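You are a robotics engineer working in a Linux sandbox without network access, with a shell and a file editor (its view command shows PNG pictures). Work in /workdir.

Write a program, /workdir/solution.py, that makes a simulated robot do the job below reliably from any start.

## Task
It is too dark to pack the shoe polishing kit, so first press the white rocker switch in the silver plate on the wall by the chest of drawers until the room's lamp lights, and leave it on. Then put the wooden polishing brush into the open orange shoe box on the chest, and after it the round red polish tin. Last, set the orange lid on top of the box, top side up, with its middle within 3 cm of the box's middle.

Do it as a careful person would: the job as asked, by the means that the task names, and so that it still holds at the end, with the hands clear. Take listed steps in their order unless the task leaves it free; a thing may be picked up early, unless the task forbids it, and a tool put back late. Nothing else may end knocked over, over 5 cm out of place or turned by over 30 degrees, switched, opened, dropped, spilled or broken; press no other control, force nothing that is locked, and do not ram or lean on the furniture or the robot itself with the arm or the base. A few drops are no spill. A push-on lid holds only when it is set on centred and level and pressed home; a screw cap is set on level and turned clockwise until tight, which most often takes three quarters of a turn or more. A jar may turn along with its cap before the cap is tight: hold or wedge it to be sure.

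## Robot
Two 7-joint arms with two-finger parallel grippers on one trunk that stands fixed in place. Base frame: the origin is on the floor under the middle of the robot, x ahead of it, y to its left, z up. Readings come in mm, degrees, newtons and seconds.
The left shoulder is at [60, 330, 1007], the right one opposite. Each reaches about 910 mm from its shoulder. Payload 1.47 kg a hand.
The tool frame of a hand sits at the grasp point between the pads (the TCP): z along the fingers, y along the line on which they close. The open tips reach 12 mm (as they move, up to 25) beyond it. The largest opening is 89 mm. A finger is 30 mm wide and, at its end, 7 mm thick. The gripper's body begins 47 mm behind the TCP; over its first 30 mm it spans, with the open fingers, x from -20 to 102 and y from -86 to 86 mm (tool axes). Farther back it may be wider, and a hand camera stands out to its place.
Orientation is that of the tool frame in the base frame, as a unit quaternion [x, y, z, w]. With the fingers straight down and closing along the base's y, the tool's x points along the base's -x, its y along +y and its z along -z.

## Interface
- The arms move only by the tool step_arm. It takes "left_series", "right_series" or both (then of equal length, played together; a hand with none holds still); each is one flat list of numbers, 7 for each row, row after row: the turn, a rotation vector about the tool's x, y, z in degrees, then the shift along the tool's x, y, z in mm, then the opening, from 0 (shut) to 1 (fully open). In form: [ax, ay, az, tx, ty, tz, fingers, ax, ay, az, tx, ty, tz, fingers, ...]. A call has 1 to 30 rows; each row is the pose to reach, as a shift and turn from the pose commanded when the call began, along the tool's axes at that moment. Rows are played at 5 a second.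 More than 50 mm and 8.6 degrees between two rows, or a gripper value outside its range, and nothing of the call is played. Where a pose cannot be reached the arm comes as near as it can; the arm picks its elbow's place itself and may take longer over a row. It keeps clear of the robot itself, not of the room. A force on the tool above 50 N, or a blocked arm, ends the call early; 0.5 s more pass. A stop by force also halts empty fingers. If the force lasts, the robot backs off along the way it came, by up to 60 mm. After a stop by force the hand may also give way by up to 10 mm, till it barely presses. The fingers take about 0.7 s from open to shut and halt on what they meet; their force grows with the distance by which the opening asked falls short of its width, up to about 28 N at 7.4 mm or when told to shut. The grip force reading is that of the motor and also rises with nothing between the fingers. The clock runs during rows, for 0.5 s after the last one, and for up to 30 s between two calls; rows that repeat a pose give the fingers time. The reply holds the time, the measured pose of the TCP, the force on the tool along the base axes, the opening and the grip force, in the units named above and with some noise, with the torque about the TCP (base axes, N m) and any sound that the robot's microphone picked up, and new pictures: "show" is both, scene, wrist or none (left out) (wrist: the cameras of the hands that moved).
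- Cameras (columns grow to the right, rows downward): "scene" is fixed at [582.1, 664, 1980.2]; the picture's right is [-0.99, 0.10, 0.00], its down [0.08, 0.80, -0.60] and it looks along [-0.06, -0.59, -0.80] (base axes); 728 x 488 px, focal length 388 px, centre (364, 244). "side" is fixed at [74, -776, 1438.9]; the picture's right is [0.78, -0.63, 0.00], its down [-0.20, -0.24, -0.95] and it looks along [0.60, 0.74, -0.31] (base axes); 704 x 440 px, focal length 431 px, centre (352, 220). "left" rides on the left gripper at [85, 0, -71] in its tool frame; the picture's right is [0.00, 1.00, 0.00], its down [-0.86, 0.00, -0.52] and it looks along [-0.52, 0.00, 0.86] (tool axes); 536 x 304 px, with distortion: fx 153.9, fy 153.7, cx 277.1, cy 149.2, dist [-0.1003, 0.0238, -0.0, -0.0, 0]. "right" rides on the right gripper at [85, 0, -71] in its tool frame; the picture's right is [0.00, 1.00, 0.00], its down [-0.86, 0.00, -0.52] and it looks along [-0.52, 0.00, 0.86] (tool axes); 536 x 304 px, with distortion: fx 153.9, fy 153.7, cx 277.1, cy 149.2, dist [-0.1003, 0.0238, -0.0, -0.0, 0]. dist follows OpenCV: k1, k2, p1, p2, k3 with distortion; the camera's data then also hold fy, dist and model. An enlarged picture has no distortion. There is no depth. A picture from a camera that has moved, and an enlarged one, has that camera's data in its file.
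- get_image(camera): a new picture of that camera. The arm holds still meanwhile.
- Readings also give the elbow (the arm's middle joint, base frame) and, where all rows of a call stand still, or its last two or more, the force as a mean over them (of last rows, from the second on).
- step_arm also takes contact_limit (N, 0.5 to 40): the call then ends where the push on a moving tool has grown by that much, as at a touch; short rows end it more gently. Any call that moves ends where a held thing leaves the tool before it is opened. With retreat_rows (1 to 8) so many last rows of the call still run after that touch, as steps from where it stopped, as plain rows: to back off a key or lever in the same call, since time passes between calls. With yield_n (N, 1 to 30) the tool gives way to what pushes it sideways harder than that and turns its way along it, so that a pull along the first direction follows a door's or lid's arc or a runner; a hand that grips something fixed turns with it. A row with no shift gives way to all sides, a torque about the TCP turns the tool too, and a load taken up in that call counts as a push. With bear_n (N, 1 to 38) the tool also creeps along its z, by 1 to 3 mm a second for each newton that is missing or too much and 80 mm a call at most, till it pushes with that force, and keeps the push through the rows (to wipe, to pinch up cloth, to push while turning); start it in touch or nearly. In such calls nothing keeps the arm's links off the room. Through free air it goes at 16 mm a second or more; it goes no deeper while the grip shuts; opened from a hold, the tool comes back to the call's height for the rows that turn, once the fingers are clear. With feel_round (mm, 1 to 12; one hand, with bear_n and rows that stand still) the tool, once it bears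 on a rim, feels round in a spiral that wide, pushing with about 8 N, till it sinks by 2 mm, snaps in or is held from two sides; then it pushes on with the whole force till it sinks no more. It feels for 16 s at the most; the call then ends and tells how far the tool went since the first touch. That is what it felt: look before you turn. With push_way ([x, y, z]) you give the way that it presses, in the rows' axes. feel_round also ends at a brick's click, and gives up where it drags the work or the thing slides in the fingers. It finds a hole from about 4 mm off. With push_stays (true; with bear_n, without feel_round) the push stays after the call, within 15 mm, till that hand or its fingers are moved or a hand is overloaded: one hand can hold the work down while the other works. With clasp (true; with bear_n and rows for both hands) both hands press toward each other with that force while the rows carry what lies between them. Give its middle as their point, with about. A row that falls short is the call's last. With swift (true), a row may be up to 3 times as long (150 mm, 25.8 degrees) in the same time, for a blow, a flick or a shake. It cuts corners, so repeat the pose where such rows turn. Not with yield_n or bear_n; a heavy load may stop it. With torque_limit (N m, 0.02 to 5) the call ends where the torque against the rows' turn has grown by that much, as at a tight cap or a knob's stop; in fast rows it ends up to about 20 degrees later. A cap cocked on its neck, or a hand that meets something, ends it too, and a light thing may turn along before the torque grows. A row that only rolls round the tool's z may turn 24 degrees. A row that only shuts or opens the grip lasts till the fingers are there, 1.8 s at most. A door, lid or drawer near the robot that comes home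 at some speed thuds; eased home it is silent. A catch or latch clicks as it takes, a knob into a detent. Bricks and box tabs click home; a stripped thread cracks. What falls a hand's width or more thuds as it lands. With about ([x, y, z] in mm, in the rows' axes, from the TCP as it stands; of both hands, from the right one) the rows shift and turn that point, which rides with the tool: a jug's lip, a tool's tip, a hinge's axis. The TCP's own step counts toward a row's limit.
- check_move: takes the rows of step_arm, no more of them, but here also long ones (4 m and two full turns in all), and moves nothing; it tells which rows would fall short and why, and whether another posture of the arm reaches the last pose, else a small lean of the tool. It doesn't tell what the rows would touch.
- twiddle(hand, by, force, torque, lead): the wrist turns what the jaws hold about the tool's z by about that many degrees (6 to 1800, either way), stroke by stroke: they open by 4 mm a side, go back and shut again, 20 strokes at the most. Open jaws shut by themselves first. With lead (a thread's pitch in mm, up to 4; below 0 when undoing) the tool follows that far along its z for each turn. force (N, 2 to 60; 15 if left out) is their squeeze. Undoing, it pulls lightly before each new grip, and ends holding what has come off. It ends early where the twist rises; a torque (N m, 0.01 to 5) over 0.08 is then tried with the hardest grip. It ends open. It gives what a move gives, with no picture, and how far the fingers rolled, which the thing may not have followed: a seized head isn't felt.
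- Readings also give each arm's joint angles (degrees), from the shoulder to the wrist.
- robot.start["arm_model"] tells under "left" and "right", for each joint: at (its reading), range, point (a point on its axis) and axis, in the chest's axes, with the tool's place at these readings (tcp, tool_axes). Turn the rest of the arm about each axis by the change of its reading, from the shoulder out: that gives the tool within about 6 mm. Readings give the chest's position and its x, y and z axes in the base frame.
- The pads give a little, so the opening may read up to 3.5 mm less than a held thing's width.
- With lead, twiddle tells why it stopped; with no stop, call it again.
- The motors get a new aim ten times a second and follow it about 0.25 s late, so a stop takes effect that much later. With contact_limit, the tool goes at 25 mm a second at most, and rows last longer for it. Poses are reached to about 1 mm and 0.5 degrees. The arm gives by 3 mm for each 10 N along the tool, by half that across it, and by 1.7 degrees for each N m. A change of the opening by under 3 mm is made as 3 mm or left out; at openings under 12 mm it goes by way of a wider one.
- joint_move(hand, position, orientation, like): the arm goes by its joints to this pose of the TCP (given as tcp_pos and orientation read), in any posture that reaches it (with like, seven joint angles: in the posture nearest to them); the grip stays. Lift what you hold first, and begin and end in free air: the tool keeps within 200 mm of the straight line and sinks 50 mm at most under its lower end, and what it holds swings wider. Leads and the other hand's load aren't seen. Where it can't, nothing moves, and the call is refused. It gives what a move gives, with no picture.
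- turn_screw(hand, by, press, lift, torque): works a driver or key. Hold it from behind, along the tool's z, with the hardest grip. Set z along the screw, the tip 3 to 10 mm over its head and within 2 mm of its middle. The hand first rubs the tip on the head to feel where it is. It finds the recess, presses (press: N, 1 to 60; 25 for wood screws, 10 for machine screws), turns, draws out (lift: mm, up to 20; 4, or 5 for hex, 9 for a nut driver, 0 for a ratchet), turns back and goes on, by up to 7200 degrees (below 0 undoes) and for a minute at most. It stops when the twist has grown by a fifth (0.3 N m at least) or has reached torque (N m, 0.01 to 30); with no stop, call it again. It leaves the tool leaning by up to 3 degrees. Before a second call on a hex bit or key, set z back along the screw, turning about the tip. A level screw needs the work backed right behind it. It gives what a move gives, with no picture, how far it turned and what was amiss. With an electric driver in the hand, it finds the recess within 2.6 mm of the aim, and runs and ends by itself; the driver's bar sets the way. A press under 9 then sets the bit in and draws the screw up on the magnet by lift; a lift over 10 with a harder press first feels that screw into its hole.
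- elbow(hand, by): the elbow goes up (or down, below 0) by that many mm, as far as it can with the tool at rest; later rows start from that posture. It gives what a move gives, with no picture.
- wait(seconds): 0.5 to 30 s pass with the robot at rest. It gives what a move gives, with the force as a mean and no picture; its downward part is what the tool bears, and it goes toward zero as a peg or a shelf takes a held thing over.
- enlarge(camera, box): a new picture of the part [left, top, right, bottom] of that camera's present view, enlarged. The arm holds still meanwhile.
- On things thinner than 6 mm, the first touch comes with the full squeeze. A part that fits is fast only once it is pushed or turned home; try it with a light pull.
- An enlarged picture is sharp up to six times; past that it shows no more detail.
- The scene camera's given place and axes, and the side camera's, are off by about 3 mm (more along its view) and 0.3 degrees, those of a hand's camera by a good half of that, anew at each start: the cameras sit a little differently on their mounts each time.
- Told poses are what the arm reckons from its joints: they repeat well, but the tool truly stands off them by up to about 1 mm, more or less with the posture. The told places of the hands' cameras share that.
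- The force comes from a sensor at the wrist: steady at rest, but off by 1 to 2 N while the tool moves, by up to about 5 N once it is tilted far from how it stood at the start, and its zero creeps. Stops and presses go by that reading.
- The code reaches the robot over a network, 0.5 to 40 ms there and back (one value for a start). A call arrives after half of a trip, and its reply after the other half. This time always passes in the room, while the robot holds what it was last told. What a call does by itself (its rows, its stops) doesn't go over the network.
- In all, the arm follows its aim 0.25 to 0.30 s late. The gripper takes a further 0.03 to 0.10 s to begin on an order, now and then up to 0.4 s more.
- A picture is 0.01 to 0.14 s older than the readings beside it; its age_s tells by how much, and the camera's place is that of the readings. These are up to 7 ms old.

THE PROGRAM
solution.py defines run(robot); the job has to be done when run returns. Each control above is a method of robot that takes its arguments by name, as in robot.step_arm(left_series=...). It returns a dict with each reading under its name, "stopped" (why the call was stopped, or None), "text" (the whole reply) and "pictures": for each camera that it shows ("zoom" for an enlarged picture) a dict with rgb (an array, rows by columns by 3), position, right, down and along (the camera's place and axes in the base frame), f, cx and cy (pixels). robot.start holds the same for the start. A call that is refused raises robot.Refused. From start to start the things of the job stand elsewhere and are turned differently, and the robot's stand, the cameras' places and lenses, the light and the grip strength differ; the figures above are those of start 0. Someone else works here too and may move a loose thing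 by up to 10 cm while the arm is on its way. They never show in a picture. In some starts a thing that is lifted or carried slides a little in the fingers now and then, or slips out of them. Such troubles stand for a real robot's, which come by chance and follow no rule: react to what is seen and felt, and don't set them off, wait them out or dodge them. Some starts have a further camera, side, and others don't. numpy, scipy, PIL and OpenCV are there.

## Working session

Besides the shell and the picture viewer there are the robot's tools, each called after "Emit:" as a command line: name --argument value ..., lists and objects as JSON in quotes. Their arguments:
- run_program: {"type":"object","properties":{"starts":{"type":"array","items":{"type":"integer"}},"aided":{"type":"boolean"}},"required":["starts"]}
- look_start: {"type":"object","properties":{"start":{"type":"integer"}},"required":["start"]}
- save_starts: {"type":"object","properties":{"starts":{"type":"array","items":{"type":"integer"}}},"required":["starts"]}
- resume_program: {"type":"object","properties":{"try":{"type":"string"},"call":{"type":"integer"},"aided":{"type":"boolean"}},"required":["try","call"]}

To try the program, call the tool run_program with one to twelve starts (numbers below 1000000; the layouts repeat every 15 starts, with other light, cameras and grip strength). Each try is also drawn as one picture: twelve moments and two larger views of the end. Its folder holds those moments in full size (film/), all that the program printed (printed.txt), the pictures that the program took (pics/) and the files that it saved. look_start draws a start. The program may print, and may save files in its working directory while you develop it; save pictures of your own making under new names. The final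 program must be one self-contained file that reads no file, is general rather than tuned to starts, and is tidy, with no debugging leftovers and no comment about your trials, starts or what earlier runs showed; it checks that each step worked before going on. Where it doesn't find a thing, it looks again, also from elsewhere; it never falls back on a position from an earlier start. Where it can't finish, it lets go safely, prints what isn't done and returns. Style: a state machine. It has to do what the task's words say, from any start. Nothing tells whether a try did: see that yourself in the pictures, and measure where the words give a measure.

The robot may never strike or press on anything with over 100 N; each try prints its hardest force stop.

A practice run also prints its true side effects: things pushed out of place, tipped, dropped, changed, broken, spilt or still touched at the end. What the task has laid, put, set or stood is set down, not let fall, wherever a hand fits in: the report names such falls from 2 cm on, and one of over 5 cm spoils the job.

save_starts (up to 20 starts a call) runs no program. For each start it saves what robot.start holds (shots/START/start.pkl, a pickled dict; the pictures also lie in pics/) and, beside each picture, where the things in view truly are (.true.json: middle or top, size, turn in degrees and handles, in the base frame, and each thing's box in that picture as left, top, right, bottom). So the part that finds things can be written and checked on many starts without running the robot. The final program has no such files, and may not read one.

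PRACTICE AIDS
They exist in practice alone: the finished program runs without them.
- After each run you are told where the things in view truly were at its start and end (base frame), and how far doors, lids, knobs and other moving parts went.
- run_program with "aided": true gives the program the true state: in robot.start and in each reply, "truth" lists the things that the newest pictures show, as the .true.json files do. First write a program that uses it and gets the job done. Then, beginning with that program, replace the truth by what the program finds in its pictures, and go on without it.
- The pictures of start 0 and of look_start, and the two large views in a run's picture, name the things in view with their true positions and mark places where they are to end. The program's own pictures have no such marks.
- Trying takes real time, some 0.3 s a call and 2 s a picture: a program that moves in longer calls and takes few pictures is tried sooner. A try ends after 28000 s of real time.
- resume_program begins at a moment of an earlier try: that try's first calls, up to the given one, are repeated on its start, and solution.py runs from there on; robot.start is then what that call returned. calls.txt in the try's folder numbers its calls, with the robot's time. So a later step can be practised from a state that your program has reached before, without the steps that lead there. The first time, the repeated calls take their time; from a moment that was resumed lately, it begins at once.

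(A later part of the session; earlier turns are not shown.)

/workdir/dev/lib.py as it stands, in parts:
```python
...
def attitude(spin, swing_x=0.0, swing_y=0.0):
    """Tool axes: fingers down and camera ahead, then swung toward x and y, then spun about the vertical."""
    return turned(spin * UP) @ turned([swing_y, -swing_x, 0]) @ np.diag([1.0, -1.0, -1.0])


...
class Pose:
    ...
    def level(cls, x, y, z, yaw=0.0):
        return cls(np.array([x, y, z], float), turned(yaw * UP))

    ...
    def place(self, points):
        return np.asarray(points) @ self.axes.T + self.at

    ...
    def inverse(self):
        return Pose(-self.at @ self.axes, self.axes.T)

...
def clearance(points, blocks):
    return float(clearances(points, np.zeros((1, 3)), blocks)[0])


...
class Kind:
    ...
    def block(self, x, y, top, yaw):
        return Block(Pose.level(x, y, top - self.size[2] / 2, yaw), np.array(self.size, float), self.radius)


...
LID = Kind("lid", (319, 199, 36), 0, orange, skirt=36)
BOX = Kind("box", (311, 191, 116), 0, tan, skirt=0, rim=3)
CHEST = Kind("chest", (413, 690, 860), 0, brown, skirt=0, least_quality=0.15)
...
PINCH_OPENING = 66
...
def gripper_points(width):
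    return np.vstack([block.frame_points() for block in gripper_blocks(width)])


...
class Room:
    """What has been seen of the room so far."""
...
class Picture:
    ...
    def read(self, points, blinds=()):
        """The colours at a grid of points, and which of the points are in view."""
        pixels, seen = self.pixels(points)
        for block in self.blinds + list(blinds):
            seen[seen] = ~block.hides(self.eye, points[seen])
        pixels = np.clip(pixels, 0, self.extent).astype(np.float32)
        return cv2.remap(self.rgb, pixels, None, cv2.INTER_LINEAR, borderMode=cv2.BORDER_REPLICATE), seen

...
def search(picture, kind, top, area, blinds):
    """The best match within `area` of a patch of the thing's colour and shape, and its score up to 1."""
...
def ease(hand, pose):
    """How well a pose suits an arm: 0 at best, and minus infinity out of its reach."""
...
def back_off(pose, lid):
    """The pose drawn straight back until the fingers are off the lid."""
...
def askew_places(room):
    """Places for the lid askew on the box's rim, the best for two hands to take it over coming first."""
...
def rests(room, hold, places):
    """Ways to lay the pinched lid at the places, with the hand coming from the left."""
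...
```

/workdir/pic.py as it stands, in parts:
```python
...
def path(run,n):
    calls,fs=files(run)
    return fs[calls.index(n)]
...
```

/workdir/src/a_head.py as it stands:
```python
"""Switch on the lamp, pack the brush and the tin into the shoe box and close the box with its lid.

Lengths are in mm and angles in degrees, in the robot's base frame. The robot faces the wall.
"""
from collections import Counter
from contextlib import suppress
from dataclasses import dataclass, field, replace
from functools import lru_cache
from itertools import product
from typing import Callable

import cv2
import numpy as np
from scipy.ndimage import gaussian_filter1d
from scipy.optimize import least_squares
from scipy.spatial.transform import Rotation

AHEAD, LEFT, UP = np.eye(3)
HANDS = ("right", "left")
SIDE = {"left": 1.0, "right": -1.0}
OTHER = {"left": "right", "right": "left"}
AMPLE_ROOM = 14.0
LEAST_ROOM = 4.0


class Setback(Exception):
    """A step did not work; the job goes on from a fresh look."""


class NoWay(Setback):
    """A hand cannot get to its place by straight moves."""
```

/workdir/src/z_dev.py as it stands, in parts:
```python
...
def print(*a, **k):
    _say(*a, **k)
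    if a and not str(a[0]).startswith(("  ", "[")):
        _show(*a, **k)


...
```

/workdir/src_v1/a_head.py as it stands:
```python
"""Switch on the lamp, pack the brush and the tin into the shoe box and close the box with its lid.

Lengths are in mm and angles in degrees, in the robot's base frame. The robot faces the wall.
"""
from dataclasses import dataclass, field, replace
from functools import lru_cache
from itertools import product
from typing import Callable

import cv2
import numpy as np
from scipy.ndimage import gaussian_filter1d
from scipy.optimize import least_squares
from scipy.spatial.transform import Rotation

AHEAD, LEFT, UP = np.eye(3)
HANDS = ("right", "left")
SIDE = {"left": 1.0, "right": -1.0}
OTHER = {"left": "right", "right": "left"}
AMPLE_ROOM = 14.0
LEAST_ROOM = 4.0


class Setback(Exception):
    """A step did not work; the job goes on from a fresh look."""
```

Emit:
run_program --starts '[48,49,50,51,52,53,54,55,56,57,58,59]' --aided true

```text
start 48: the program ran to its end; ended at 255 s after 225 calls; force stops 0; side effects: none; picture: runs/044_start48/film.png
truly, at the start (base frame, mm): light switch rocker middle [786.0, -280.0, 1243.0], turned to -7.0 degrees (shut -7.0, open 7.0); black polishing brush middle [426.0, 100.0, 878.0], turned 78.0 degrees; shoe box middle [635.0, 86.0, 918.0], turned 179.0 degrees; sealed shoe polish tin middle [714.0, -119.0, 871.0], turned 26.0 degrees; box lid middle [598.0, 370.0, 878.0], turned 90.0 degrees
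truly, at the end (base frame, mm): light switch rocker middle [786.0, -280.0, 1243.0], turned to 7.0 degrees (shut -7.0, open 7.0); black polishing brush middle [682.0, 88.0, 882.0], turned 49.0 degrees; shoe box middle [609.0, 80.0, 918.0], turned 179.0 degrees; sealed shoe polish tin middle [563.0, 99.0, 875.0], turned 5.0 degrees; box lid middle [609.0, 80.0, 963.0], turned 0.0 degrees
truly, parts that move: light switch rocker turns from -7 (shut) to 7 (open) degrees: -7 at the start, -7 to 7 on the way, 7 at the end; top chest drawer slides from 0 (shut) to 313 (open) mm: 0 at the start, 0 to 0 on the way, 0 at the end; second chest drawer slides from 0 (shut) to 313 (open) mm: 0 at the start, 0 to 0 on the way, 0 at the end
The kit is packed.

start 49: the program ran to its end; ended at 244 s after 219 calls; force stops 0; side effects: none; picture: runs/044_start49/film.png
truly, at the start (base frame, mm): light switch rocker middle [786.0, -280.0, 1243.0], turned to -7.0 degrees (shut -7.0, open 7.0); black polishing brush middle [531.0, -73.0, 878.0], turned 12.0 degrees; shoe box middle [536.0, 80.0, 918.0], turned 180.0 degrees; sealed shoe polish tin middle [697.0, -156.0, 871.0], turned 85.0 degrees; box lid middle [536.0, 370.0, 878.0], turned 90.0 degrees
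truly, at the end (base frame, mm): light switch rocker middle [786.0, -280.0, 1243.0], turned to 7.0 degrees (shut -7.0, open 7.0); black polishing brush middle [592.0, 90.0, 882.0], turned 30.0 degrees; shoe box middle [529.0, 73.0, 918.0], turned 180.0 degrees; sealed shoe polish tin middle [466.0, 80.0, 875.0], turned 75.0 degrees; box lid middle [529.0, 72.0, 963.0], turned 0.0 degrees
truly, parts that move: light switch rocker turns from -7 (shut) to 7 (open) degrees: -7 at the start, -7 to 7 on the way, 7 at the end; top chest drawer slides from 0 (shut) to 313 (open) mm: 0 at the start, 0 to 0 on the way, 0 at the end; second chest drawer slides from 0 (shut) to 313 (open) mm: 0 at the start, 0 to 0 on the way, 0 at the end
The kit is packed.

start 50: the program ran to its end; ended at 232 s after 206 calls; force stops 0; side effects: none; picture: runs/044_start50/film.png
truly, at the start (base frame, mm): light switch rocker middle [736.0, -330.0, 1243.0], turned to -7.0 degrees (shut -7.0, open 7.0); black polishing brush middle [391.0, -196.0, 878.0], turned -132.0 degrees; shoe box middle [541.0, 14.0, 918.0], turned -3.0 degrees; sealed shoe polish tin middle [536.0, -214.0, 871.0], turned 113.0 degrees; box lid middle [550.0, 320.0, 878.0], turned 90.0 degrees
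truly, at the end (base frame, mm): light switch rocker middle [736.0, -330.0, 1243.0], turned to 7.0 degrees (shut -7.0, open 7.0); black polishing brush middle [467.0, 3.0, 882.0], turned -143.0 degrees; shoe box middle [532.0, 7.0, 918.0], turned -4.0 degrees; sealed shoe polish tin middle [594.0, 22.0, 875.0], turned 129.0 degrees; box lid middle [532.0, 7.0, 963.0], turned -4.0 degrees
truly, parts that move: light switch rocker turns from -7 (shut) to 7 (open) degrees: -7 at the start, -7 to 7 on the way, 7 at the end; top chest drawer slides from 0 (shut) to 313 (open) mm: 0 at the start, 0 to 0 on the way, 0 at the end; second chest drawer slides from 0 (shut) to 313 (open) mm: 0 at the start, 0 to 0 on the way, 0 at the end
The kit is packed.

start 51: the program ran to its end; ended at 255 s after 218 calls; force stops 0; side effects: none; picture: runs/044_start51/film.png
truly, at the start (base frame, mm): light switch rocker middle [786.0, -330.0, 1243.0], turned to -7.0 degrees (shut -7.0, open 7.0); black polishing brush middle [499.0, -189.0, 878.0], turned 102.0 degrees; shoe box middle [613.0, 30.0, 918.0], turned 180.0 degrees; sealed shoe polish tin middle [656.0, -166.0, 871.0], turned 56.0 degrees; box lid middle [613.0, 320.0, 878.0], turned 90.0 degrees
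truly, at the end (base frame, mm): light switch rocker middle [786.0, -330.0, 1243.0], turned to 7.0 degrees (shut -7.0, open 7.0); black polishing brush middle [541.0, 16.0, 882.0], turned -140.0 degrees; shoe box middle [605.0, 23.0, 918.0], turned 180.0 degrees; sealed shoe polish tin middle [666.0, 41.0, 875.0], turned 75.0 degrees; box lid middle [605.0, 23.0, 963.0], turned 0.0 degrees
truly, parts that move: light switch rocker turns from -7 (shut) to 7 (open) degrees: -7 at the start, -7 to 7 on the way, 7 at the end; top chest drawer slides from 0 (shut) to 313 (open) mm: 0 at the start, 0 to 0 on the way, 0 at the end; second chest drawer slides from 0 (shut) to 313 (open) mm: 0 at the start, 0 to 0 on the way, 0 at the end
The kit is packed.

start 52: the program ran to its end; ended at 246 s after 219 calls; force stops 0; side effects: none; picture: runs/044_start52/film.png
truly, at the start (base frame, mm): light switch rocker middle [786.0, -330.0, 1243.0], turned to -7.0 degrees (shut -7.0, open 7.0); black polishing brush middle [461.0, -200.0, 878.0], turned -158.0 degrees; shoe box middle [524.0, 30.0, 918.0], turned 180.0 degrees; sealed shoe polish tin middle [636.0, -199.0, 871.0], turned 107.0 degrees; box lid middle [524.0, 320.0, 878.0], turned 90.0 degrees
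truly, at the end (base frame, mm): light switch rocker middle [786.0, -330.0, 1243.0], turned to 7.0 degrees (shut -7.0, open 7.0); black polishing brush middle [453.0, 14.0, 882.0], turned -150.0 degrees; shoe box middle [518.0, 20.0, 918.0], turned -180.0 degrees; sealed shoe polish tin middle [588.0, 39.0, 875.0], turned 127.0 degrees; box lid middle [518.0, 20.0, 963.0], turned 0.0 degrees
truly, parts that move: light switch rocker turns from -7 (shut) to 7 (open) degrees: -7 at the start, -7 to 7 on the way, 7 at the end; top chest drawer slides from 0 (shut) to 313 (open) mm: 0 at the start, 0 to 0 on the way, 0 at the end; second chest drawer slides from 0 (shut) to 313 (open) mm: 0 at the start, 0 to 0 on the way, 0 at the end
The kit is packed.

start 53: the program ran to its end; ended at 281 s after 241 calls; force stops 0; side effects: none; picture: runs/044_start53/film.png
truly, at the start (base frame, mm): light switch rocker middle [786.0, -280.0, 1243.0], turned to -7.0 degrees (shut -7.0, open 7.0); black polishing brush middle [448.0, -155.0, 878.0], turned 28.0 degrees; shoe box middle [522.0, 80.0, 918.0], turned -180.0 degrees; sealed shoe polish tin middle [597.0, -100.0, 871.0], turned 93.0 degrees; box lid middle [522.0, 370.0, 878.0], turned 90.0 degrees
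truly, at the end (base frame, mm): light switch rocker middle [786.0, -280.0, 1243.0], turned to 7.0 degrees (shut -7.0, open 7.0); black polishing brush middle [451.0, 63.0, 882.0], turned 39.0 degrees; shoe box middle [515.0, 71.0, 918.0], turned 180.0 degrees; sealed shoe polish tin middle [586.0, 90.0, 875.0], turned 103.0 degrees; box lid middle [515.0, 72.0, 963.0], turned 0.0 degrees
truly, parts that move: light switch rocker turns from -7 (shut) to 7 (open) degrees: -7 at the start, -7 to 7 on the way, 7 at the end; top chest drawer slides from 0 (shut) to 313 (open) mm: 0 at the start, 0 to 0 on the way, 0 at the end; second chest drawer slides from 0 (shut) to 313 (open) mm: 0 at the start, 0 to 0 on the way, 0 at the end
The kit is packed.

start 54: the program ran to its end; ended at 233 s after 210 calls; force stops 0; side effects: none; picture: runs/044_start54/film.png
truly, at the start (base frame, mm): light switch rocker middle [786.0, -280.0, 1243.0], turned to -7.0 degrees (shut -7.0, open 7.0); black polishing brush middle [593.0, -120.0, 878.0], turned -168.0 degrees; shoe box middle [610.0, 80.0, 918.0], turned 180.0 degrees; sealed shoe polish tin middle [739.0, -86.0, 871.0], turned 10.0 degrees; box lid middle [610.0, 370.0, 878.0], turned 90.0 degrees
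truly, at the end (base frame, mm): light switch rocker middle [786.0, -280.0, 1243.0], turned to 7.0 degrees (shut -7.0, open 7.0); black polishing brush middle [540.0, 73.0, 882.0], turned -138.0 degrees; shoe box middle [603.0, 73.0, 918.0], turned 180.0 degrees; sealed shoe polish tin middle [683.0, 89.0, 875.0], turned 0.0 degrees; box lid middle [603.0, 73.0, 963.0], turned 0.0 degrees
truly, parts that move: light switch rocker turns from -7 (shut) to 7 (open) degrees: -7 at the start, -7 to 7 on the way, 7 at the end; top chest drawer slides from 0 (shut) to 313 (open) mm: 0 at the start, 0 to 0 on the way, 0 at the end; second chest drawer slides from 0 (shut) to 313 (open) mm: 0 at the start, 0 to 0 on the way, 0 at the end
The kit is packed.

start 55: the program ran to its end; ended at 251 s after 224 calls; force stops 0; side effects: none; picture: runs/044_start55/film.png
truly, at the start (base frame, mm): light switch rocker middle [736.0, -230.0, 1243.0], turned to -7.0 degrees (shut -7.0, open 7.0); black polishing brush middle [455.0, -69.0, 878.0], turned -138.0 degrees; shoe box middle [586.0, 130.0, 918.0], turned 180.0 degrees; sealed shoe polish tin middle [689.0, -113.0, 871.0], turned -172.0 degrees; box lid middle [586.0, 420.0, 878.0], turned 90.0 degrees
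truly, at the end (base frame, mm): light switch rocker middle [736.0, -230.0, 1243.0], turned to 7.0 degrees (shut -7.0, open 7.0); black polishing brush middle [497.0, 124.0, 882.0], turned -140.0 degrees; shoe box middle [561.0, 124.0, 918.0], turned -180.0 degrees; sealed shoe polish tin middle [634.0, 142.0, 875.0], turned 179.0 degrees; box lid middle [561.0, 124.0, 963.0], turned 0.0 degrees
truly, parts that move: light switch rocker turns from -7 (shut) to 7 (open) degrees: -7 at the start, -7 to 7 on the way, 7 at the end; top chest drawer slides from 0 (shut) to 313 (open) mm: 0 at the start, 0 to 0 on the way, 0 at the end; second chest drawer slides from 0 (shut) to 313 (open) mm: 0 at the start, 0 to 0 on the way, 0 at the end
The kit is packed.

start 56: the program ran to its end; ended at 339 s after 299 calls; force stops 0; side effects: none; picture: runs/044_start56/film.png
truly, at the start (base frame, mm): light switch rocker middle [736.0, -280.0, 1243.0], turned to -7.0 degrees (shut -7.0, open 7.0); black polishing brush middle [404.0, -139.0, 878.0], turned -22.0 degrees; shoe box middle [567.0, 80.0, 918.0], turned -180.0 degrees; sealed shoe polish tin middle [548.0, -86.0, 871.0], turned 160.0 degrees; box lid middle [567.0, 370.0, 878.0], turned 90.0 degrees
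truly, at the end (base frame, mm): light switch rocker middle [736.0, -280.0, 1243.0], turned to 7.0 degrees (shut -7.0, open 7.0); black polishing brush middle [499.0, 78.0, 886.0], turned 39.0 degrees; shoe box middle [557.0, 75.0, 918.0], turned 180.0 degrees; sealed shoe polish tin middle [631.0, 95.0, 875.0], turned 151.0 degrees; box lid middle [558.0, 75.0, 963.0], turned 0.0 degrees
truly, parts that move: light switch rocker turns from -7 (shut) to 7 (open) degrees: -7 at the start, -7 to 7 on the way, 7 at the end; top chest drawer slides from 0 (shut) to 313 (open) mm: 0 at the start, 0 to 0 on the way, 0 at the end; second chest drawer slides from 0 (shut) to 313 (open) mm: 0 at the start, 0 to 0 on the way, 0 at the end
Trying to put the brush into the box: the brush slipped out of the fingers.
The kit is packed.

start 57: the program ran to its end; ended at 251 s after 213 calls; force stops 0; side effects: none; picture: runs/044_start57/film.png
truly, at the start (base frame, mm): light switch rocker middle [736.0, -330.0, 1243.0], turned to -7.0 degrees (shut -7.0, open 7.0); black polishing brush middle [422.0, -177.0, 878.0], turned -131.0 degrees; shoe box middle [497.0, 30.0, 918.0], turned 180.0 degrees; sealed shoe polish tin middle [585.0, -211.0, 871.0], turned 69.0 degrees; box lid middle [497.0, 320.0, 878.0], turned 90.0 degrees
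truly, at the end (base frame, mm): light switch rocker middle [736.0, -330.0, 1243.0], turned to 7.0 degrees (shut -7.0, open 7.0); black polishing brush middle [427.0, 15.0, 882.0], turned -141.0 degrees; shoe box middle [490.0, 23.0, 918.0], turned 180.0 degrees; sealed shoe polish tin middle [562.0, 39.0, 875.0], turned 88.0 degrees; box lid middle [490.0, 23.0, 963.0], turned 0.0 degrees
truly, parts that move: light switch rocker turns from -7 (shut) to 7 (open) degrees: -7 at the start, -7 to 7 on the way, 7 at the end; top chest drawer slides from 0 (shut) to 313 (open) mm: 0 at the start, 0 to 0 on the way, 0 at the end; second chest drawer slides from 0 (shut) to 313 (open) mm: 0 at the start, 0 to 0 on the way, 0 at the end
The kit is packed.

start 58: the program ran to its end; ended at 243 s after 219 calls; force stops 0; side effects: none; picture: runs/044_start58/film.png
truly, at the start (base frame, mm): light switch rocker middle [686.0, -280.0, 1243.0], turned to -7.0 degrees (shut -7.0, open 7.0); black polishing brush middle [301.0, 9.0, 878.0], turned 74.0 degrees; shoe box middle [544.0, 80.0, 918.0], turned -180.0 degrees; sealed shoe polish tin middle [597.0, -161.0, 871.0], turned 81.0 degrees; box lid middle [545.0, 370.0, 878.0], turned 90.0 degrees
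truly, at the end (base frame, mm): light switch rocker middle [686.0, -280.0, 1243.0], turned to 7.0 degrees (shut -7.0, open 7.0); black polishing brush middle [573.0, 83.0, 882.0], turned 29.0 degrees; shoe box middle [511.0, 74.0, 918.0], turned 179.0 degrees; sealed shoe polish tin middle [443.0, 65.0, 875.0], turned 66.0 degrees; box lid middle [511.0, 74.0, 963.0], turned -1.0 degrees
truly, parts that move: light switch rocker turns from -7 (shut) to 7 (open) degrees: -7 at the start, -7 to 7 on the way, 7 at the end; top chest drawer slides from 0 (shut) to 313 (open) mm: 0 at the start, 0 to 0 on the way, 0 at the end; second chest drawer slides from 0 (shut) to 313 (open) mm: 0 at the start, 0 to 0 on the way, 0 at the end
The kit is packed.

start 59: the program ran to its end; ended at 232 s after 208 calls; force stops 0; side effects: none; picture: runs/044_start59/film.png
truly, at the start (base frame, mm): light switch rocker middle [736.0, -330.0, 1243.0], turned to -7.0 degrees (shut -7.0, open 7.0); black polishing brush middle [419.0, -215.0, 878.0], turned 5.0 degrees; shoe box middle [521.0, 16.0, 918.0], turned -11.0 degrees; sealed shoe polish tin middle [704.0, -179.0, 871.0], turned 167.0 degrees; box lid middle [578.0, 320.0, 878.0], turned 90.0 degrees
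truly, at the end (base frame, mm): light switch rocker middle [736.0, -330.0, 1243.0], turned to 7.0 degrees (shut -7.0, open 7.0); black polishing brush middle [447.0, 13.0, 882.0], turned 28.0 degrees; shoe box middle [513.0, 10.0, 918.0], turned -11.0 degrees; sealed shoe polish tin middle [612.0, 7.0, 875.0], turned 155.0 degrees; box lid middle [513.0, 9.0, 963.0], turned -11.0 degrees
truly, parts that move: light switch rocker turns from -7 (shut) to 7 (open) degrees: -7 at the start, -7 to 7 on the way, 7 at the end; top chest drawer slides from 0 (shut) to 313 (open) mm: 0 at the start, 0 to 0 on the way, 0 at the end; second chest drawer slides from 0 (shut) to 313 (open) mm: 0 at the start, 0 to 0 on the way, 0 at the end
The kit is packed.
```

```bash
cd /workdir && python tr.py 044; ls runs | wc -l; grep -l "lid slipped" runs/*/log.txt runs/*/printed.txt 2>/dev/null; echo ---; grep -c "" runs/04[2-4]_*/log.txt | wc -l; python - <<'E'
import glob,re
# timing of slips relative to the closing of the fingers
for f in sorted(glob.glob('/workdir/runs/*/log.txt')):
    L=open(f).read().splitlines(); tg=None; out=[]; zg=None
    for i,l in enumerate(L):
        m=re.match(r'#(\d+) t=(\d+) step_arm.*?\| (\w) n=(\d+) \[([^\]]*)\].*?w=([\d.]+)',l)
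        if m:
            t=int(m[2]); w=float(m[6]); p=[float(v) for v in m[5].split(',')]
            if m[4]=='2' and 20<w<78 and p[2]<930: tg=t; pg=p
            last=(t,p)
        if 'slipped out' in l and tg is not None:
            out.append((l.split(': ')[1][:10],last[0]-tg,[round(a-b) for a,b in zip(last[1],pg)]))
    if out: print(f.split('/')[3],out)
E
```

```text
044_start49 brush moved [-54, -21] @take_item {'reach_item': 3}
044_start51 tin moved [-76, -6] @take_item {'reach_item': 3}
044_start52 brush moved [49, 30] @take_item {'reach_item': 3}
044_start53  {'pinch_lid': 2, 'return_lid': 1}
044_start56 (the brush slipped out of the fingers.); brush tilt 79 @find_item; brush tilt 83 @stow_item; brush tilt 79 @find_item; lid tilt 18 @pinch_lid; lid tilt 10 @pinch_lid {'reach_item': 3, 'pinch_lid': 3, 'return_lid': 2}
119
runs/025_start0/log.txt
runs/025_start0/printed.txt
---
36
025_start0 [('the lid sl', 2, [0, -2, 146])]
025_start12 [('the brush ', 2, [0, -1, 107])]
025_start7 [('the tin sl', 2, [0, -1, 140])]
025_start8 [('the tin sl', 1, [0, 0, 131])]
025_start9 [('the brush ', 1, [0, 0, 101])]
027_start16 [('the tin sl', 2, [0, 0, 134])]
027_start19 [('the brush ', 1, [-1, -1, 107])]
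031_start19 [('the brush ', 1, [0, 0, 101])]
043_start37 [('the tin sl', 2, [-1, 0, 140])]
043_start43 [('the brush ', 1, [0, 0, 101])]
043_start47 [('the tin sl', 3, [-15, 79, 143])]
044_start56 [('the brush ', 2, [0, 0, 113])]
```

```bash
cd /workdir && python - <<'E'
import ast,re,collections
src=open('dev/lib.py').read()
tree=ast.parse(src)
names=collections.Counter(re.findall(r'\b\w+\b',src))
defs=[]
for n in ast.walk(tree):
    if isinstance(n,(ast.FunctionDef,ast.ClassDef)): defs.append(n.name)
    elif isinstance(n,ast.Assign):
        for t in n.targets:
            for x in ast.walk(t):
                if isinstance(x,ast.Name): defs.append(x.id)
                if isinstance(x,ast.Attribute): defs.append(x.attr)
    elif isinstance(n,(ast.Import,ast.ImportFrom)):
        defs+= [a.asname or a.name for a in n.names]
print([d for d in set(defs) if names[d]<2])
print(len(src.splitlines()), max(map(len,src.splitlines())))
# unused locals / args
for n in ast.walk(tree):
    if isinstance(n,ast.FunctionDef):
        st={x.id for x in ast.walk(n) if isinstance(x,ast.Name) and isinstance(x.ctx,ast.Store)}|{a.arg for a in n.args.args}
        ld={x.id for x in ast.walk(n) if isinstance(x,ast.Name) and isinstance(x.ctx,ast.Load)}
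        u=[s for s in st-ld if not s.startswith('_') and s!='self']
        if u: print(n.name,u)
E
cat ed.py
```

```text
['__matmul__']
1497 119
F='/workdir/src/f_arms.py'; G='/workdir/src/g_job.py'; E='/workdir/src/e_plan.py'; A='/workdir/src/a_head.py'; B='/workdir/src/b_geo.py'; C='/workdir/src/c_things.py'; D='/workdir/src/d_vision.py'; Z='/workdir/src/z_dev.py'
def sub(path, old, new):
    s=open(path).read()
    assert s.count(old)==1,(path,old,s.count(old))
    open(path,'w').write(s.replace(old,new))
def between(path,a,b,new):
    s=open(path).read()
    i=s.index(a); j=s.index(b,i) if b else len(s)
    open(path,'w').write(s[:i]+new+s[j:])
```

```bash
cd /workdir && grep -n -E "pinch_lid|return_lid|lid_sag|carry_lid|look_again lid|look_again .*lid|reach_lid|lay_lid" runs/044_start53/log.txt | grep -v "lid_sag -> -\?[0-9]\.[0-9]* " | cut -c1-200 | head -30; echo; grep -n -E "pinch_lid|return_lid|lid_sag|carry_lid|look_again .*lid|reach_lid|lay_lid|choose" runs/044_start56/log.txt | grep -v "lid_sag -> -\?[0-9]\.[0-9]* " | cut -c1-200 | tail -32
```

```text
232:  > find_lid -> reach_lid [1.2s]
236:  > reach_lid -> pinch_lid [0.3s]
241:  > look_again right lid -> True [0.2s]
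247:  > look_again right lid -> True [0.2s]
256:  > pinch_lid -> carry_lid [0.6s]
262:  > look_again right lid -> True [0.2s]
264:  > carry_lid -> return_lid [0.3s]
265:  > return_lid -> lay_lid [0.0s]
272:  > lay_lid -> find_lid [0.0s]
294:  > find_lid -> reach_lid [1.2s]
298:  > reach_lid -> pinch_lid [0.3s]
303:  > look_again right lid -> True [0.2s]
309:  > look_again right lid -> True [0.2s]
318:  > pinch_lid -> carry_lid [0.6s]
324:  > look_again right lid -> True [0.1s]
381:  > look_again right lid -> True [0.1s]
388:  > carry_lid -> lay_lid [0.6s]
394:  > lay_lid -> find_lid [0.0s]
411:  > look_again left lid -> True [0.1s]

302:  > find_lid -> reach_lid [1.1s]
303:  > choose -> <plan left [468.8, 528.3, 880.0] [60.0, 0.0, -90.0] w=66 m=22.8> [0.0s]
306:  > reach_lid -> pinch_lid [0.2s]
311:  > look_again right lid -> True [0.2s]
317:  > look_again right lid -> True [0.2s]
326:  > pinch_lid -> carry_lid [0.6s]
327:  > lid_sag -> 139.200 [0.0s]
328:  > carry_lid -> return_lid [0.0s]
329:  > return_lid -> lay_lid [0.0s]
336:  > lay_lid -> find_lid [0.0s]
357:  > find_lid -> reach_lid [1.1s]
358:  > choose -> <plan left [469.7, 525.0, 880.0] [64.0, 0.0, -90.0] w=66 m=22.9> [0.0s]
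361:  > reach_lid -> pinch_lid [0.2s]
366:  > look_again right lid -> True [0.2s]
372:  > look_again right lid -> True [0.2s]
381:  > pinch_lid -> carry_lid [0.5s]
382:  > lid_sag -> 100.800 [0.0s]
383:  > carry_lid -> return_lid [0.0s]
384:  > return_lid -> lay_lid [0.0s]
391:  > lay_lid -> find_lid [0.0s]
412:  > find_lid -> reach_lid [1.1s]
413:  > choose -> <plan left [463.0, 526.4, 880.0] [65.0, 0.0, -90.0] w=66 m=24.4> [0.0s]
416:  > reach_lid -> pinch_lid [0.2s]
421:  > look_again right lid -> True [0.2s]
427:  > look_again right lid -> True [0.2s]
436:  > pinch_lid -> carry_lid [0.5s]
442:  > look_again right lid -> True [0.1s]
443:  > choose -> <plan left [621.1, 242.2, 996.5] [0.0, 0.0, -90.0] w=66 m=7.4> [0.0s]
500:  > look_again right lid -> True [0.1s]
507:  > carry_lid -> lay_lid [0.6s]
513:  > lay_lid -> find_lid [0.0s]
530:  > look_again left lid -> True [0.1s]
```

View /workdir/runs/044_start56/film.png

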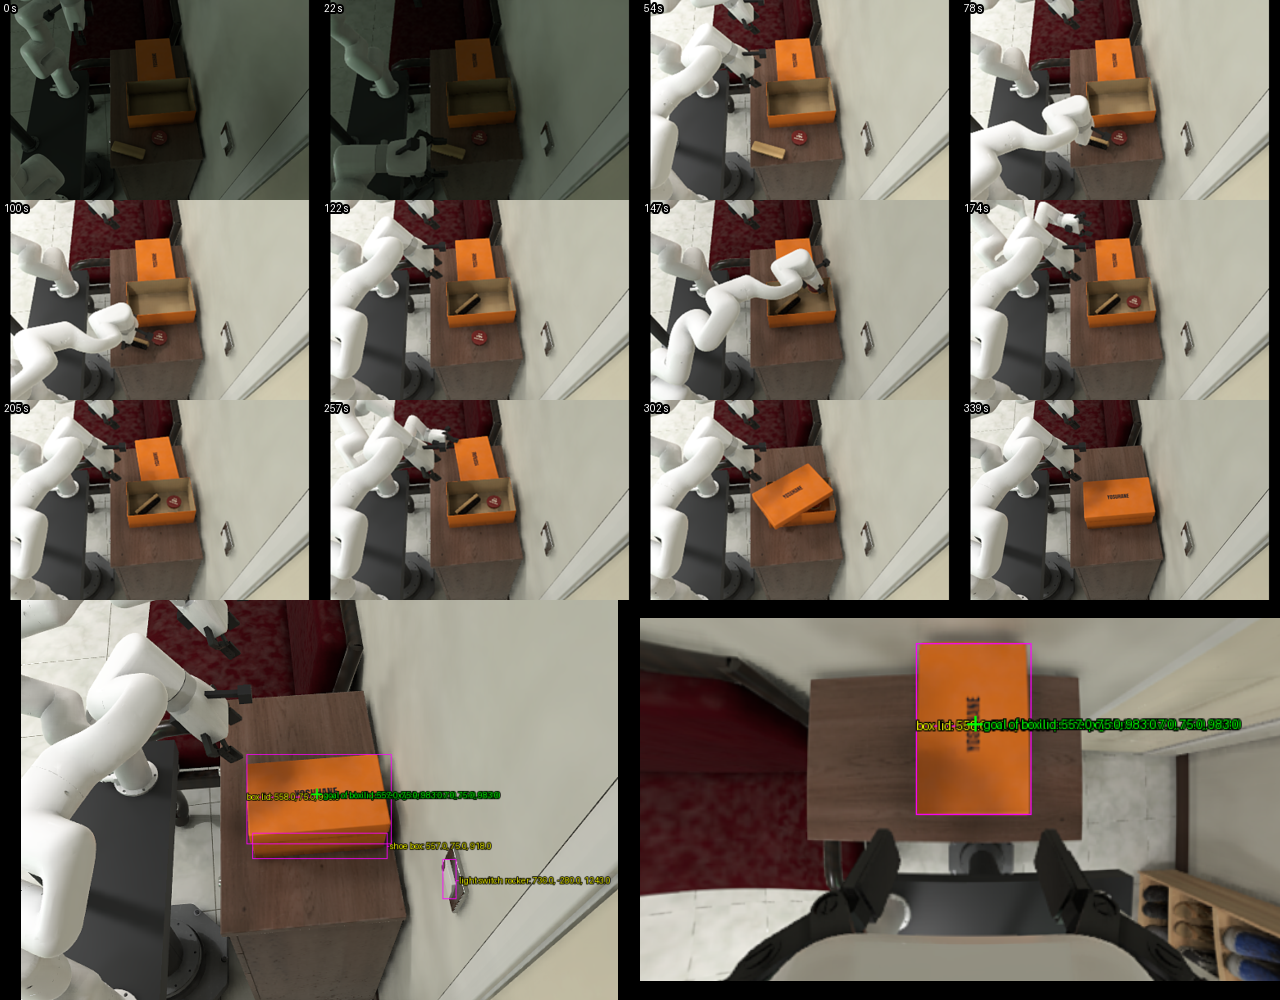

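```bash
cd /workdir && sed -n 232,272p runs/044_start53/log.txt | cut -c1-230; sed -n 296,298p runs/044_start53/log.txt | cut -c1-200;  sed -n 318,326p runs/044_start53/log.txt | cut -c1-200
```

```text
  > find_lid -> reach_lid [1.2s]
  > choose -> <plan left [427.6, 528.7, 880.0] [30.0, 0.0, -90.0] w=66 m=24.3> [0.0s]
#123 t=138 step_arm  | l n=2 [443.9, 369.5, 1195.3] [-0.0, 31.0, 0.0] w=65.9 F=[-0.3, 0.1, 0.1] q=[-6.0, -39.0, -1.0, 125.0, 3.0, 63.0, -8.0]  
#125 t=142 step_arm  | l n=16 [406.9, 563.6, 970.1] [30.0, 0.0, -90.0] w=65.9 F=[-0.3, -0.7, 0.4] q=[-26.0, 39.0, -49.0, 110.0, 74.0, 134.0, -64.0]  
  > reach_lid -> pinch_lid [0.3s]
   median 116.0 truth: brush [458.0, 71.0, 882.0] 39.0; box [522.0, 80.0, 918.0] -180.0; tin [593.0, 99.0, 875.0] 103.0; lid [522.0, 370.0, 878.0] 90.0; #126 get_image {'camera': 'right'}
  > search lid -> (<[522.5, 370.9, 878.0] yaw -90.0>, 0.801) [0.1s]
#127 enlarge {'camera': 'right', 'box': [108, 83, 243, 182]}
  > refine lid -> (<[523.4, 369.4, 874.3] yaw -89.8>, 1.000) [0.1s]
  > look_again right lid -> True [0.2s]
#128 t=147 step_arm {'contact_limit': 4} | l n=19 [408.1, 562.4, 880.0] [30.0, -0.0, -90.0] w=65.9 F=[-0.6, -0.9, 0.2] q=[-30.0, 51.0, -44.0, 107.0, 75.0, 131.0, -73.0]  
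   median 117.0 truth: brush [458.0, 71.0, 882.0] 39.0; box [522.0, 80.0, 918.0] -180.0; tin [593.0, 99.0, 875.0] 103.0; lid [522.0, 370.0, 878.0] 90.0; #129 get_image {'camera': 'right'}
  > search lid -> (<[523.3, 370.6, 878.0] yaw -90.0>, 0.808) [0.1s]
#130 enlarge {'camera': 'right', 'box': [108, 82, 243, 182]}
  > refine lid -> (<[523.4, 369.5, 874.3] yaw -89.9>, 1.000) [0.1s]
  > look_again right lid -> True [0.2s]
#131 t=149 step_arm {'contact_limit': 4} | l n=8 [427.1, 529.1, 879.7] [30.0, -0.0, -90.0] w=65.9 F=[-0.4, -0.8, 0.4] q=[-24.0, 48.0, -44.0, 112.0, 77.0, 129.0, -72.0]  
#132 t=151 step_arm  | l n=2 [426.9, 528.9, 879.6] [30.0, -0.0, -90.0] w=35.6 F=[-0.8, -0.8, 0.1] q=[-24.0, 48.0, -44.0, 112.0, 77.0, 128.0, -72.0]  
#133 t=153 step_arm  | l n=7 [427.3, 528.4, 1033.5] [30.0, -0.0, -90.0] w=35.6 F=[-0.5, -0.9, -0.2] q=[-16.0, 27.0, -53.0, 115.0, 76.0, 130.0, -54.0]  
   median 122.0 truth: brush [458.0, 71.0, 882.0] 39.0; box [522.0, 80.0, 918.0] -180.0; tin [593.0, 99.0, 875.0] 103.0; lid [522.0, 370.0, 1032.0] 90.0; #134 get_image {'camera': 'right'}
  > search box -> (<[529.3, 81.2, 918.0] yaw 0.0>, 0.853) [0.1s]
#135 enlarge {'camera': 'right', 'box': [217, 41, 334, 211]}
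  > refine box -> (<[524.4, 79.5, 915.7] yaw 0.1>, 0.941) [0.1s]
  > look_again right box -> True [0.2s]
  > pinch_lid -> carry_lid [0.6s]
  > lid_sag -> 0.000 [0.0s]
   median 117.0 truth: brush [458.0, 71.0, 882.0] 39.0; box [522.0, 80.0, 918.0] -180.0; tin [593.0, 99.0, 875.0] 103.0; lid [522.0, 370.0, 1032.0] 90.0; #136 get_image {'camera': 'right'}
  > search lid -> (<[521.6, 361.8, 1031.3] yaw -90.0>, 0.814) [0.1s]
#137 enlarge {'camera': 'right', 'box': [1, 49, 227, 198]}
  > refine lid -> (<[523.2, 369.0, 1029.4] yaw -90.0>, 1.000) [0.1s]
  > look_again right lid -> True [0.2s]
  > choose -> None [0.0s]
  > carry_lid -> return_lid [0.3s]
  > return_lid -> lay_lid [0.0s]
#138 t=160 step_arm {'contact_limit': 10} | l n=30 [427.7, 528.7, 914.7] [30.0, -0.0, -90.0] w=35.6 F=[-0.6, -0.5, -0.6] q=[-22.0, 43.0, -46.0, 114.0, 76.0, 129.0, -69.0]  
#139 t=162 step_arm {'contact_limit': 10} | l n=7 [427.5, 527.9, 886.7] [30.0, -0.0, -90.0] w=35.6 F=[-0.4, -0.5, -0.4] q=[-23.0, 47.0, -45.0, 112.0, 77.0, 129.0, -72.0]  
#140 t=164 step_arm {'contact_limit': 2.5} | l n=7 [427.0, 528.6, 878.3] [30.0, -0.0, -90.0] w=35.6 F=[-0.5, -1.1, 0.7] q=[-24.0, 48.0, -44.0, 112.0, 78.0, 129.0, -73.0] stopped in row 5 (left hand): the force on the tool changed 
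#141 t=165 step_arm {'contact_limit': 2.5} | l n=5 [427.0, 528.6, 878.3] [30.0, -0.0, -90.0] w=35.6 F=[-1.0, -1.1, 0.9] q=[-24.0, 48.0, -44.0, 112.0, 78.0, 129.0, -73.0] stopped in row 2 (left hand): the force on the tool changed 
#142 t=166 step_arm  | l n=2 [427.0, 528.6, 878.4] [30.0, -0.0, -90.0] w=65.9 F=[-1.1, -0.7, 0.3] q=[-24.0, 48.0, -44.0, 112.0, 77.0, 128.0, -72.0]  
#143 t=167 step_arm  | l n=3 [407.3, 563.5, 878.2] [30.0, -0.0, -90.0] w=65.9 F=[-0.5, -0.7, 0.0] q=[-29.0, 51.0, -44.0, 106.0, 75.0, 132.0, -73.0]  
  > lay_lid -> find_lid [0.0s]
#155 t=177 step_arm  | l n=2 [444.1, 370.0, 1194.7] [0.0, 31.0, -0.0] w=65.9 F=[-0.1, -0.1, 0.1] q=[-8.0, -39.0, -0.0, 125.0, 4.0, 62.0, -9.0]  
#157 t=182 step_arm  | l n=20 [387.9, 548.0, 970.0] [60.0, 0.0, -90.0] w=65.9 F=[-0.6, -0.8, -0.3] q=[33.0, -25.0, -103.0, 144.0, 68.0, 76.0, -55.0]  
  > reach_lid -> pinch_lid [0.3s]
  > pinch_lid -> carry_lid [0.6s]
  > lid_sag -> 0.000 [0.0s]
   median 122.0 truth: brush [458.0, 71.0, 882.0] 39.0; box [522.0, 80.0, 918.0] -180.0; tin [593.0, 99.0, 875.0] 103.0; lid [523.0, 370.0, 1033.0] 90.0; #168 get_image {'camera': 'right'}
  > search lid -> (<[521.7, 361.7, 1031.2] yaw -90.0>, 0.799) [0.1s]
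#169 enlarge {'camera': 'right', 'box': [1, 49, 227, 198]}
  > refine lid -> (<[523.4, 368.5, 1031.0] yaw -90.0>, 1.000) [0.1s]
  > look_again right lid -> True [0.1s]
  > choose -> <plan left [624.5, 239.0, 996.3] [-5.0, -0.0, -90.0] w=66 m=8.8> [0.0s]
#172 t=194 step_arm  | l n=1 [429.9, 516.5, 1034.0] [57.0, 0.0, -90.0] w=35.6 F=[-0.4, -1.0, -0.3] q=[17.0, -25.0, -75.0, 145.0, 74.0, 71.0, -46.0]  
```

```bash
cd /workdir && grep -E "find right|find .*chest|find chest" runs/044_start53/log.txt | head -3; grep -E "> find " runs/044_start53/log.txt | head -12 | cut -c1-120; cat > /tmp/t53.py <<'E'
import sys; sys.path.insert(0,'/workdir/dev')
from lib import *
import re
L=open('/workdir/runs/044_start53/log.txt').read()
m=re.search(r'> find chest -> <\[([^\]]*)\] yaw (-?[\d.]+)',L); c=eval(m[1])
for bx,by,lx,ly in ((523.5,79.5,523.3,369.5),(524.2,79.5,523.2,369.2),(522,80,522,370)):
  for wall in (797,799,801):
    room=Room(wall=wall)
    room.things={BOX:BOX.block(bx,by,976,0),LID:LID.block(lx,ly,896,-90),CHEST:CHEST.block(c[0],c[1],860,float(m[2]))}
    for px,py in ((427.6,528.7),(427.3,528.4),(427.0,528.0)):
        pose=Pose(np.array([px,py,880.]),attitude(30,0,-90))
        hold=room.things[LID].pose.inverse()@pose
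        places=askew_places(room)
        obstacles = room.obstacles(without=[LID]); points = gripper_points(PINCH_OPENING); out=[]
        for (lid, merit), flip in product(places, (0, 180)):
            p = lid.pose @ Pose.level(0, 0, 0, flip) @ hold
            if p.axes[1, 2] < 0:
                away = back_off(p, lid)
                free = min(clearance(p.place(points), obstacles), clearance(away.place(points), obstacles))
                if free>=8: out.append((round(free,1),np.isfinite(min(ease("left", p), ease("left", away)))))
        print(bx,wall,px,len(rests(room,hold,places)),len(out),sum(o[1] for o in out),[ (float(a),bool(b)) for a,b in out[:9]] if px==427.6 and wall==799 else '')
E
python /tmp/t53.py
```

```text
  > find chest -> <[580.3, 148.3, 430.0] yaw 0.1> [0.2s]
  > find box -> <[524.1, 79.6, 918.0] yaw 0.1> [0.3s]
  > find lid -> <[521.8, 370.2, 878.0] yaw -90.2> [0.7s]
  > find chest -> <[580.3, 148.3, 430.0] yaw 0.1> [0.2s]
  > find brush -> <[450.1, -155.2, 878.5] yaw 28.3> [0.7s]
  > find box -> <[524.4, 79.7, 918.0] yaw 0.1> [0.3s]
  > find lid -> <[521.8, 370.2, 878.0] yaw -90.2> [0.8s]
  > find brush -> <[461.1, 71.4, 881.5] yaw 39.1> [0.7s]
  > find box -> <[524.4, 79.7, 918.0] yaw 0.1> [0.3s]
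  > find lid -> <[521.8, 370.2, 878.0] yaw -90.2> [0.6s]
  > find tin -> <[597.7, -100.3, 871.0] yaw -0.0> [0.4s]
  > find box -> <[524.5, 79.5, 918.0] yaw 0.1> [0.3s]
  > find lid -> <[521.7, 370.2, 878.0] yaw -90.2> [0.7s]
523.5 797 427.6 0 95 40 
523.5 797 427.3 0 95 40 
523.5 797 427.0 0 93 40 
523.5 799 427.6 0 95 40 [(10.9, False), (9.1, False), (14.0, False), (14.0, False), (14.0, False), (14.0, False), (14.0, False), (14.0, False), (14.0, True)]
523.5 799 427.3 0 95 40 
523.5 799 427.0 0 93 40 
523.5 801 427.6 0 96 41 
523.5 801 427.3 0 96 41 
523.5 801 427.0 0 94 41 
524.2 797 427.6 0 95 40 
524.2 797 427.3 0 95 40 
524.2 797 427.0 0 93 40 
524.2 799 427.6 0 95 40 [(11.1, False), (9.3, False), (14.0, False), (14.0, False), (14.0, False), (14.0, False), (14.0, False), (14.0, False), (13.9, True)]
524.2 799 427.3 0 95 40 
524.2 799 427.0 0 93 40 
524.2 801 427.6 0 95 40 
524.2 801 427.3 0 95 40 
524.2 801 427.0 0 94 41 
522 797 427.6 1 94 40 
522 797 427.3 1 92 40 
522 797 427.0 1 92 40 
522 799 427.6 1 94 40 [(9.8, False), (14.0, False), (14.0, False), (14.0, False), (14.0, False), (14.0, False), (14.0, False), (14.0, True), (14.0, False)]
522 799 427.3 1 93 41 
522 799 427.0 1 93 41 
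522 801 427.6 1 95 41 
522 801 427.3 1 93 41 
522 801 427.0 1 93 41 
```

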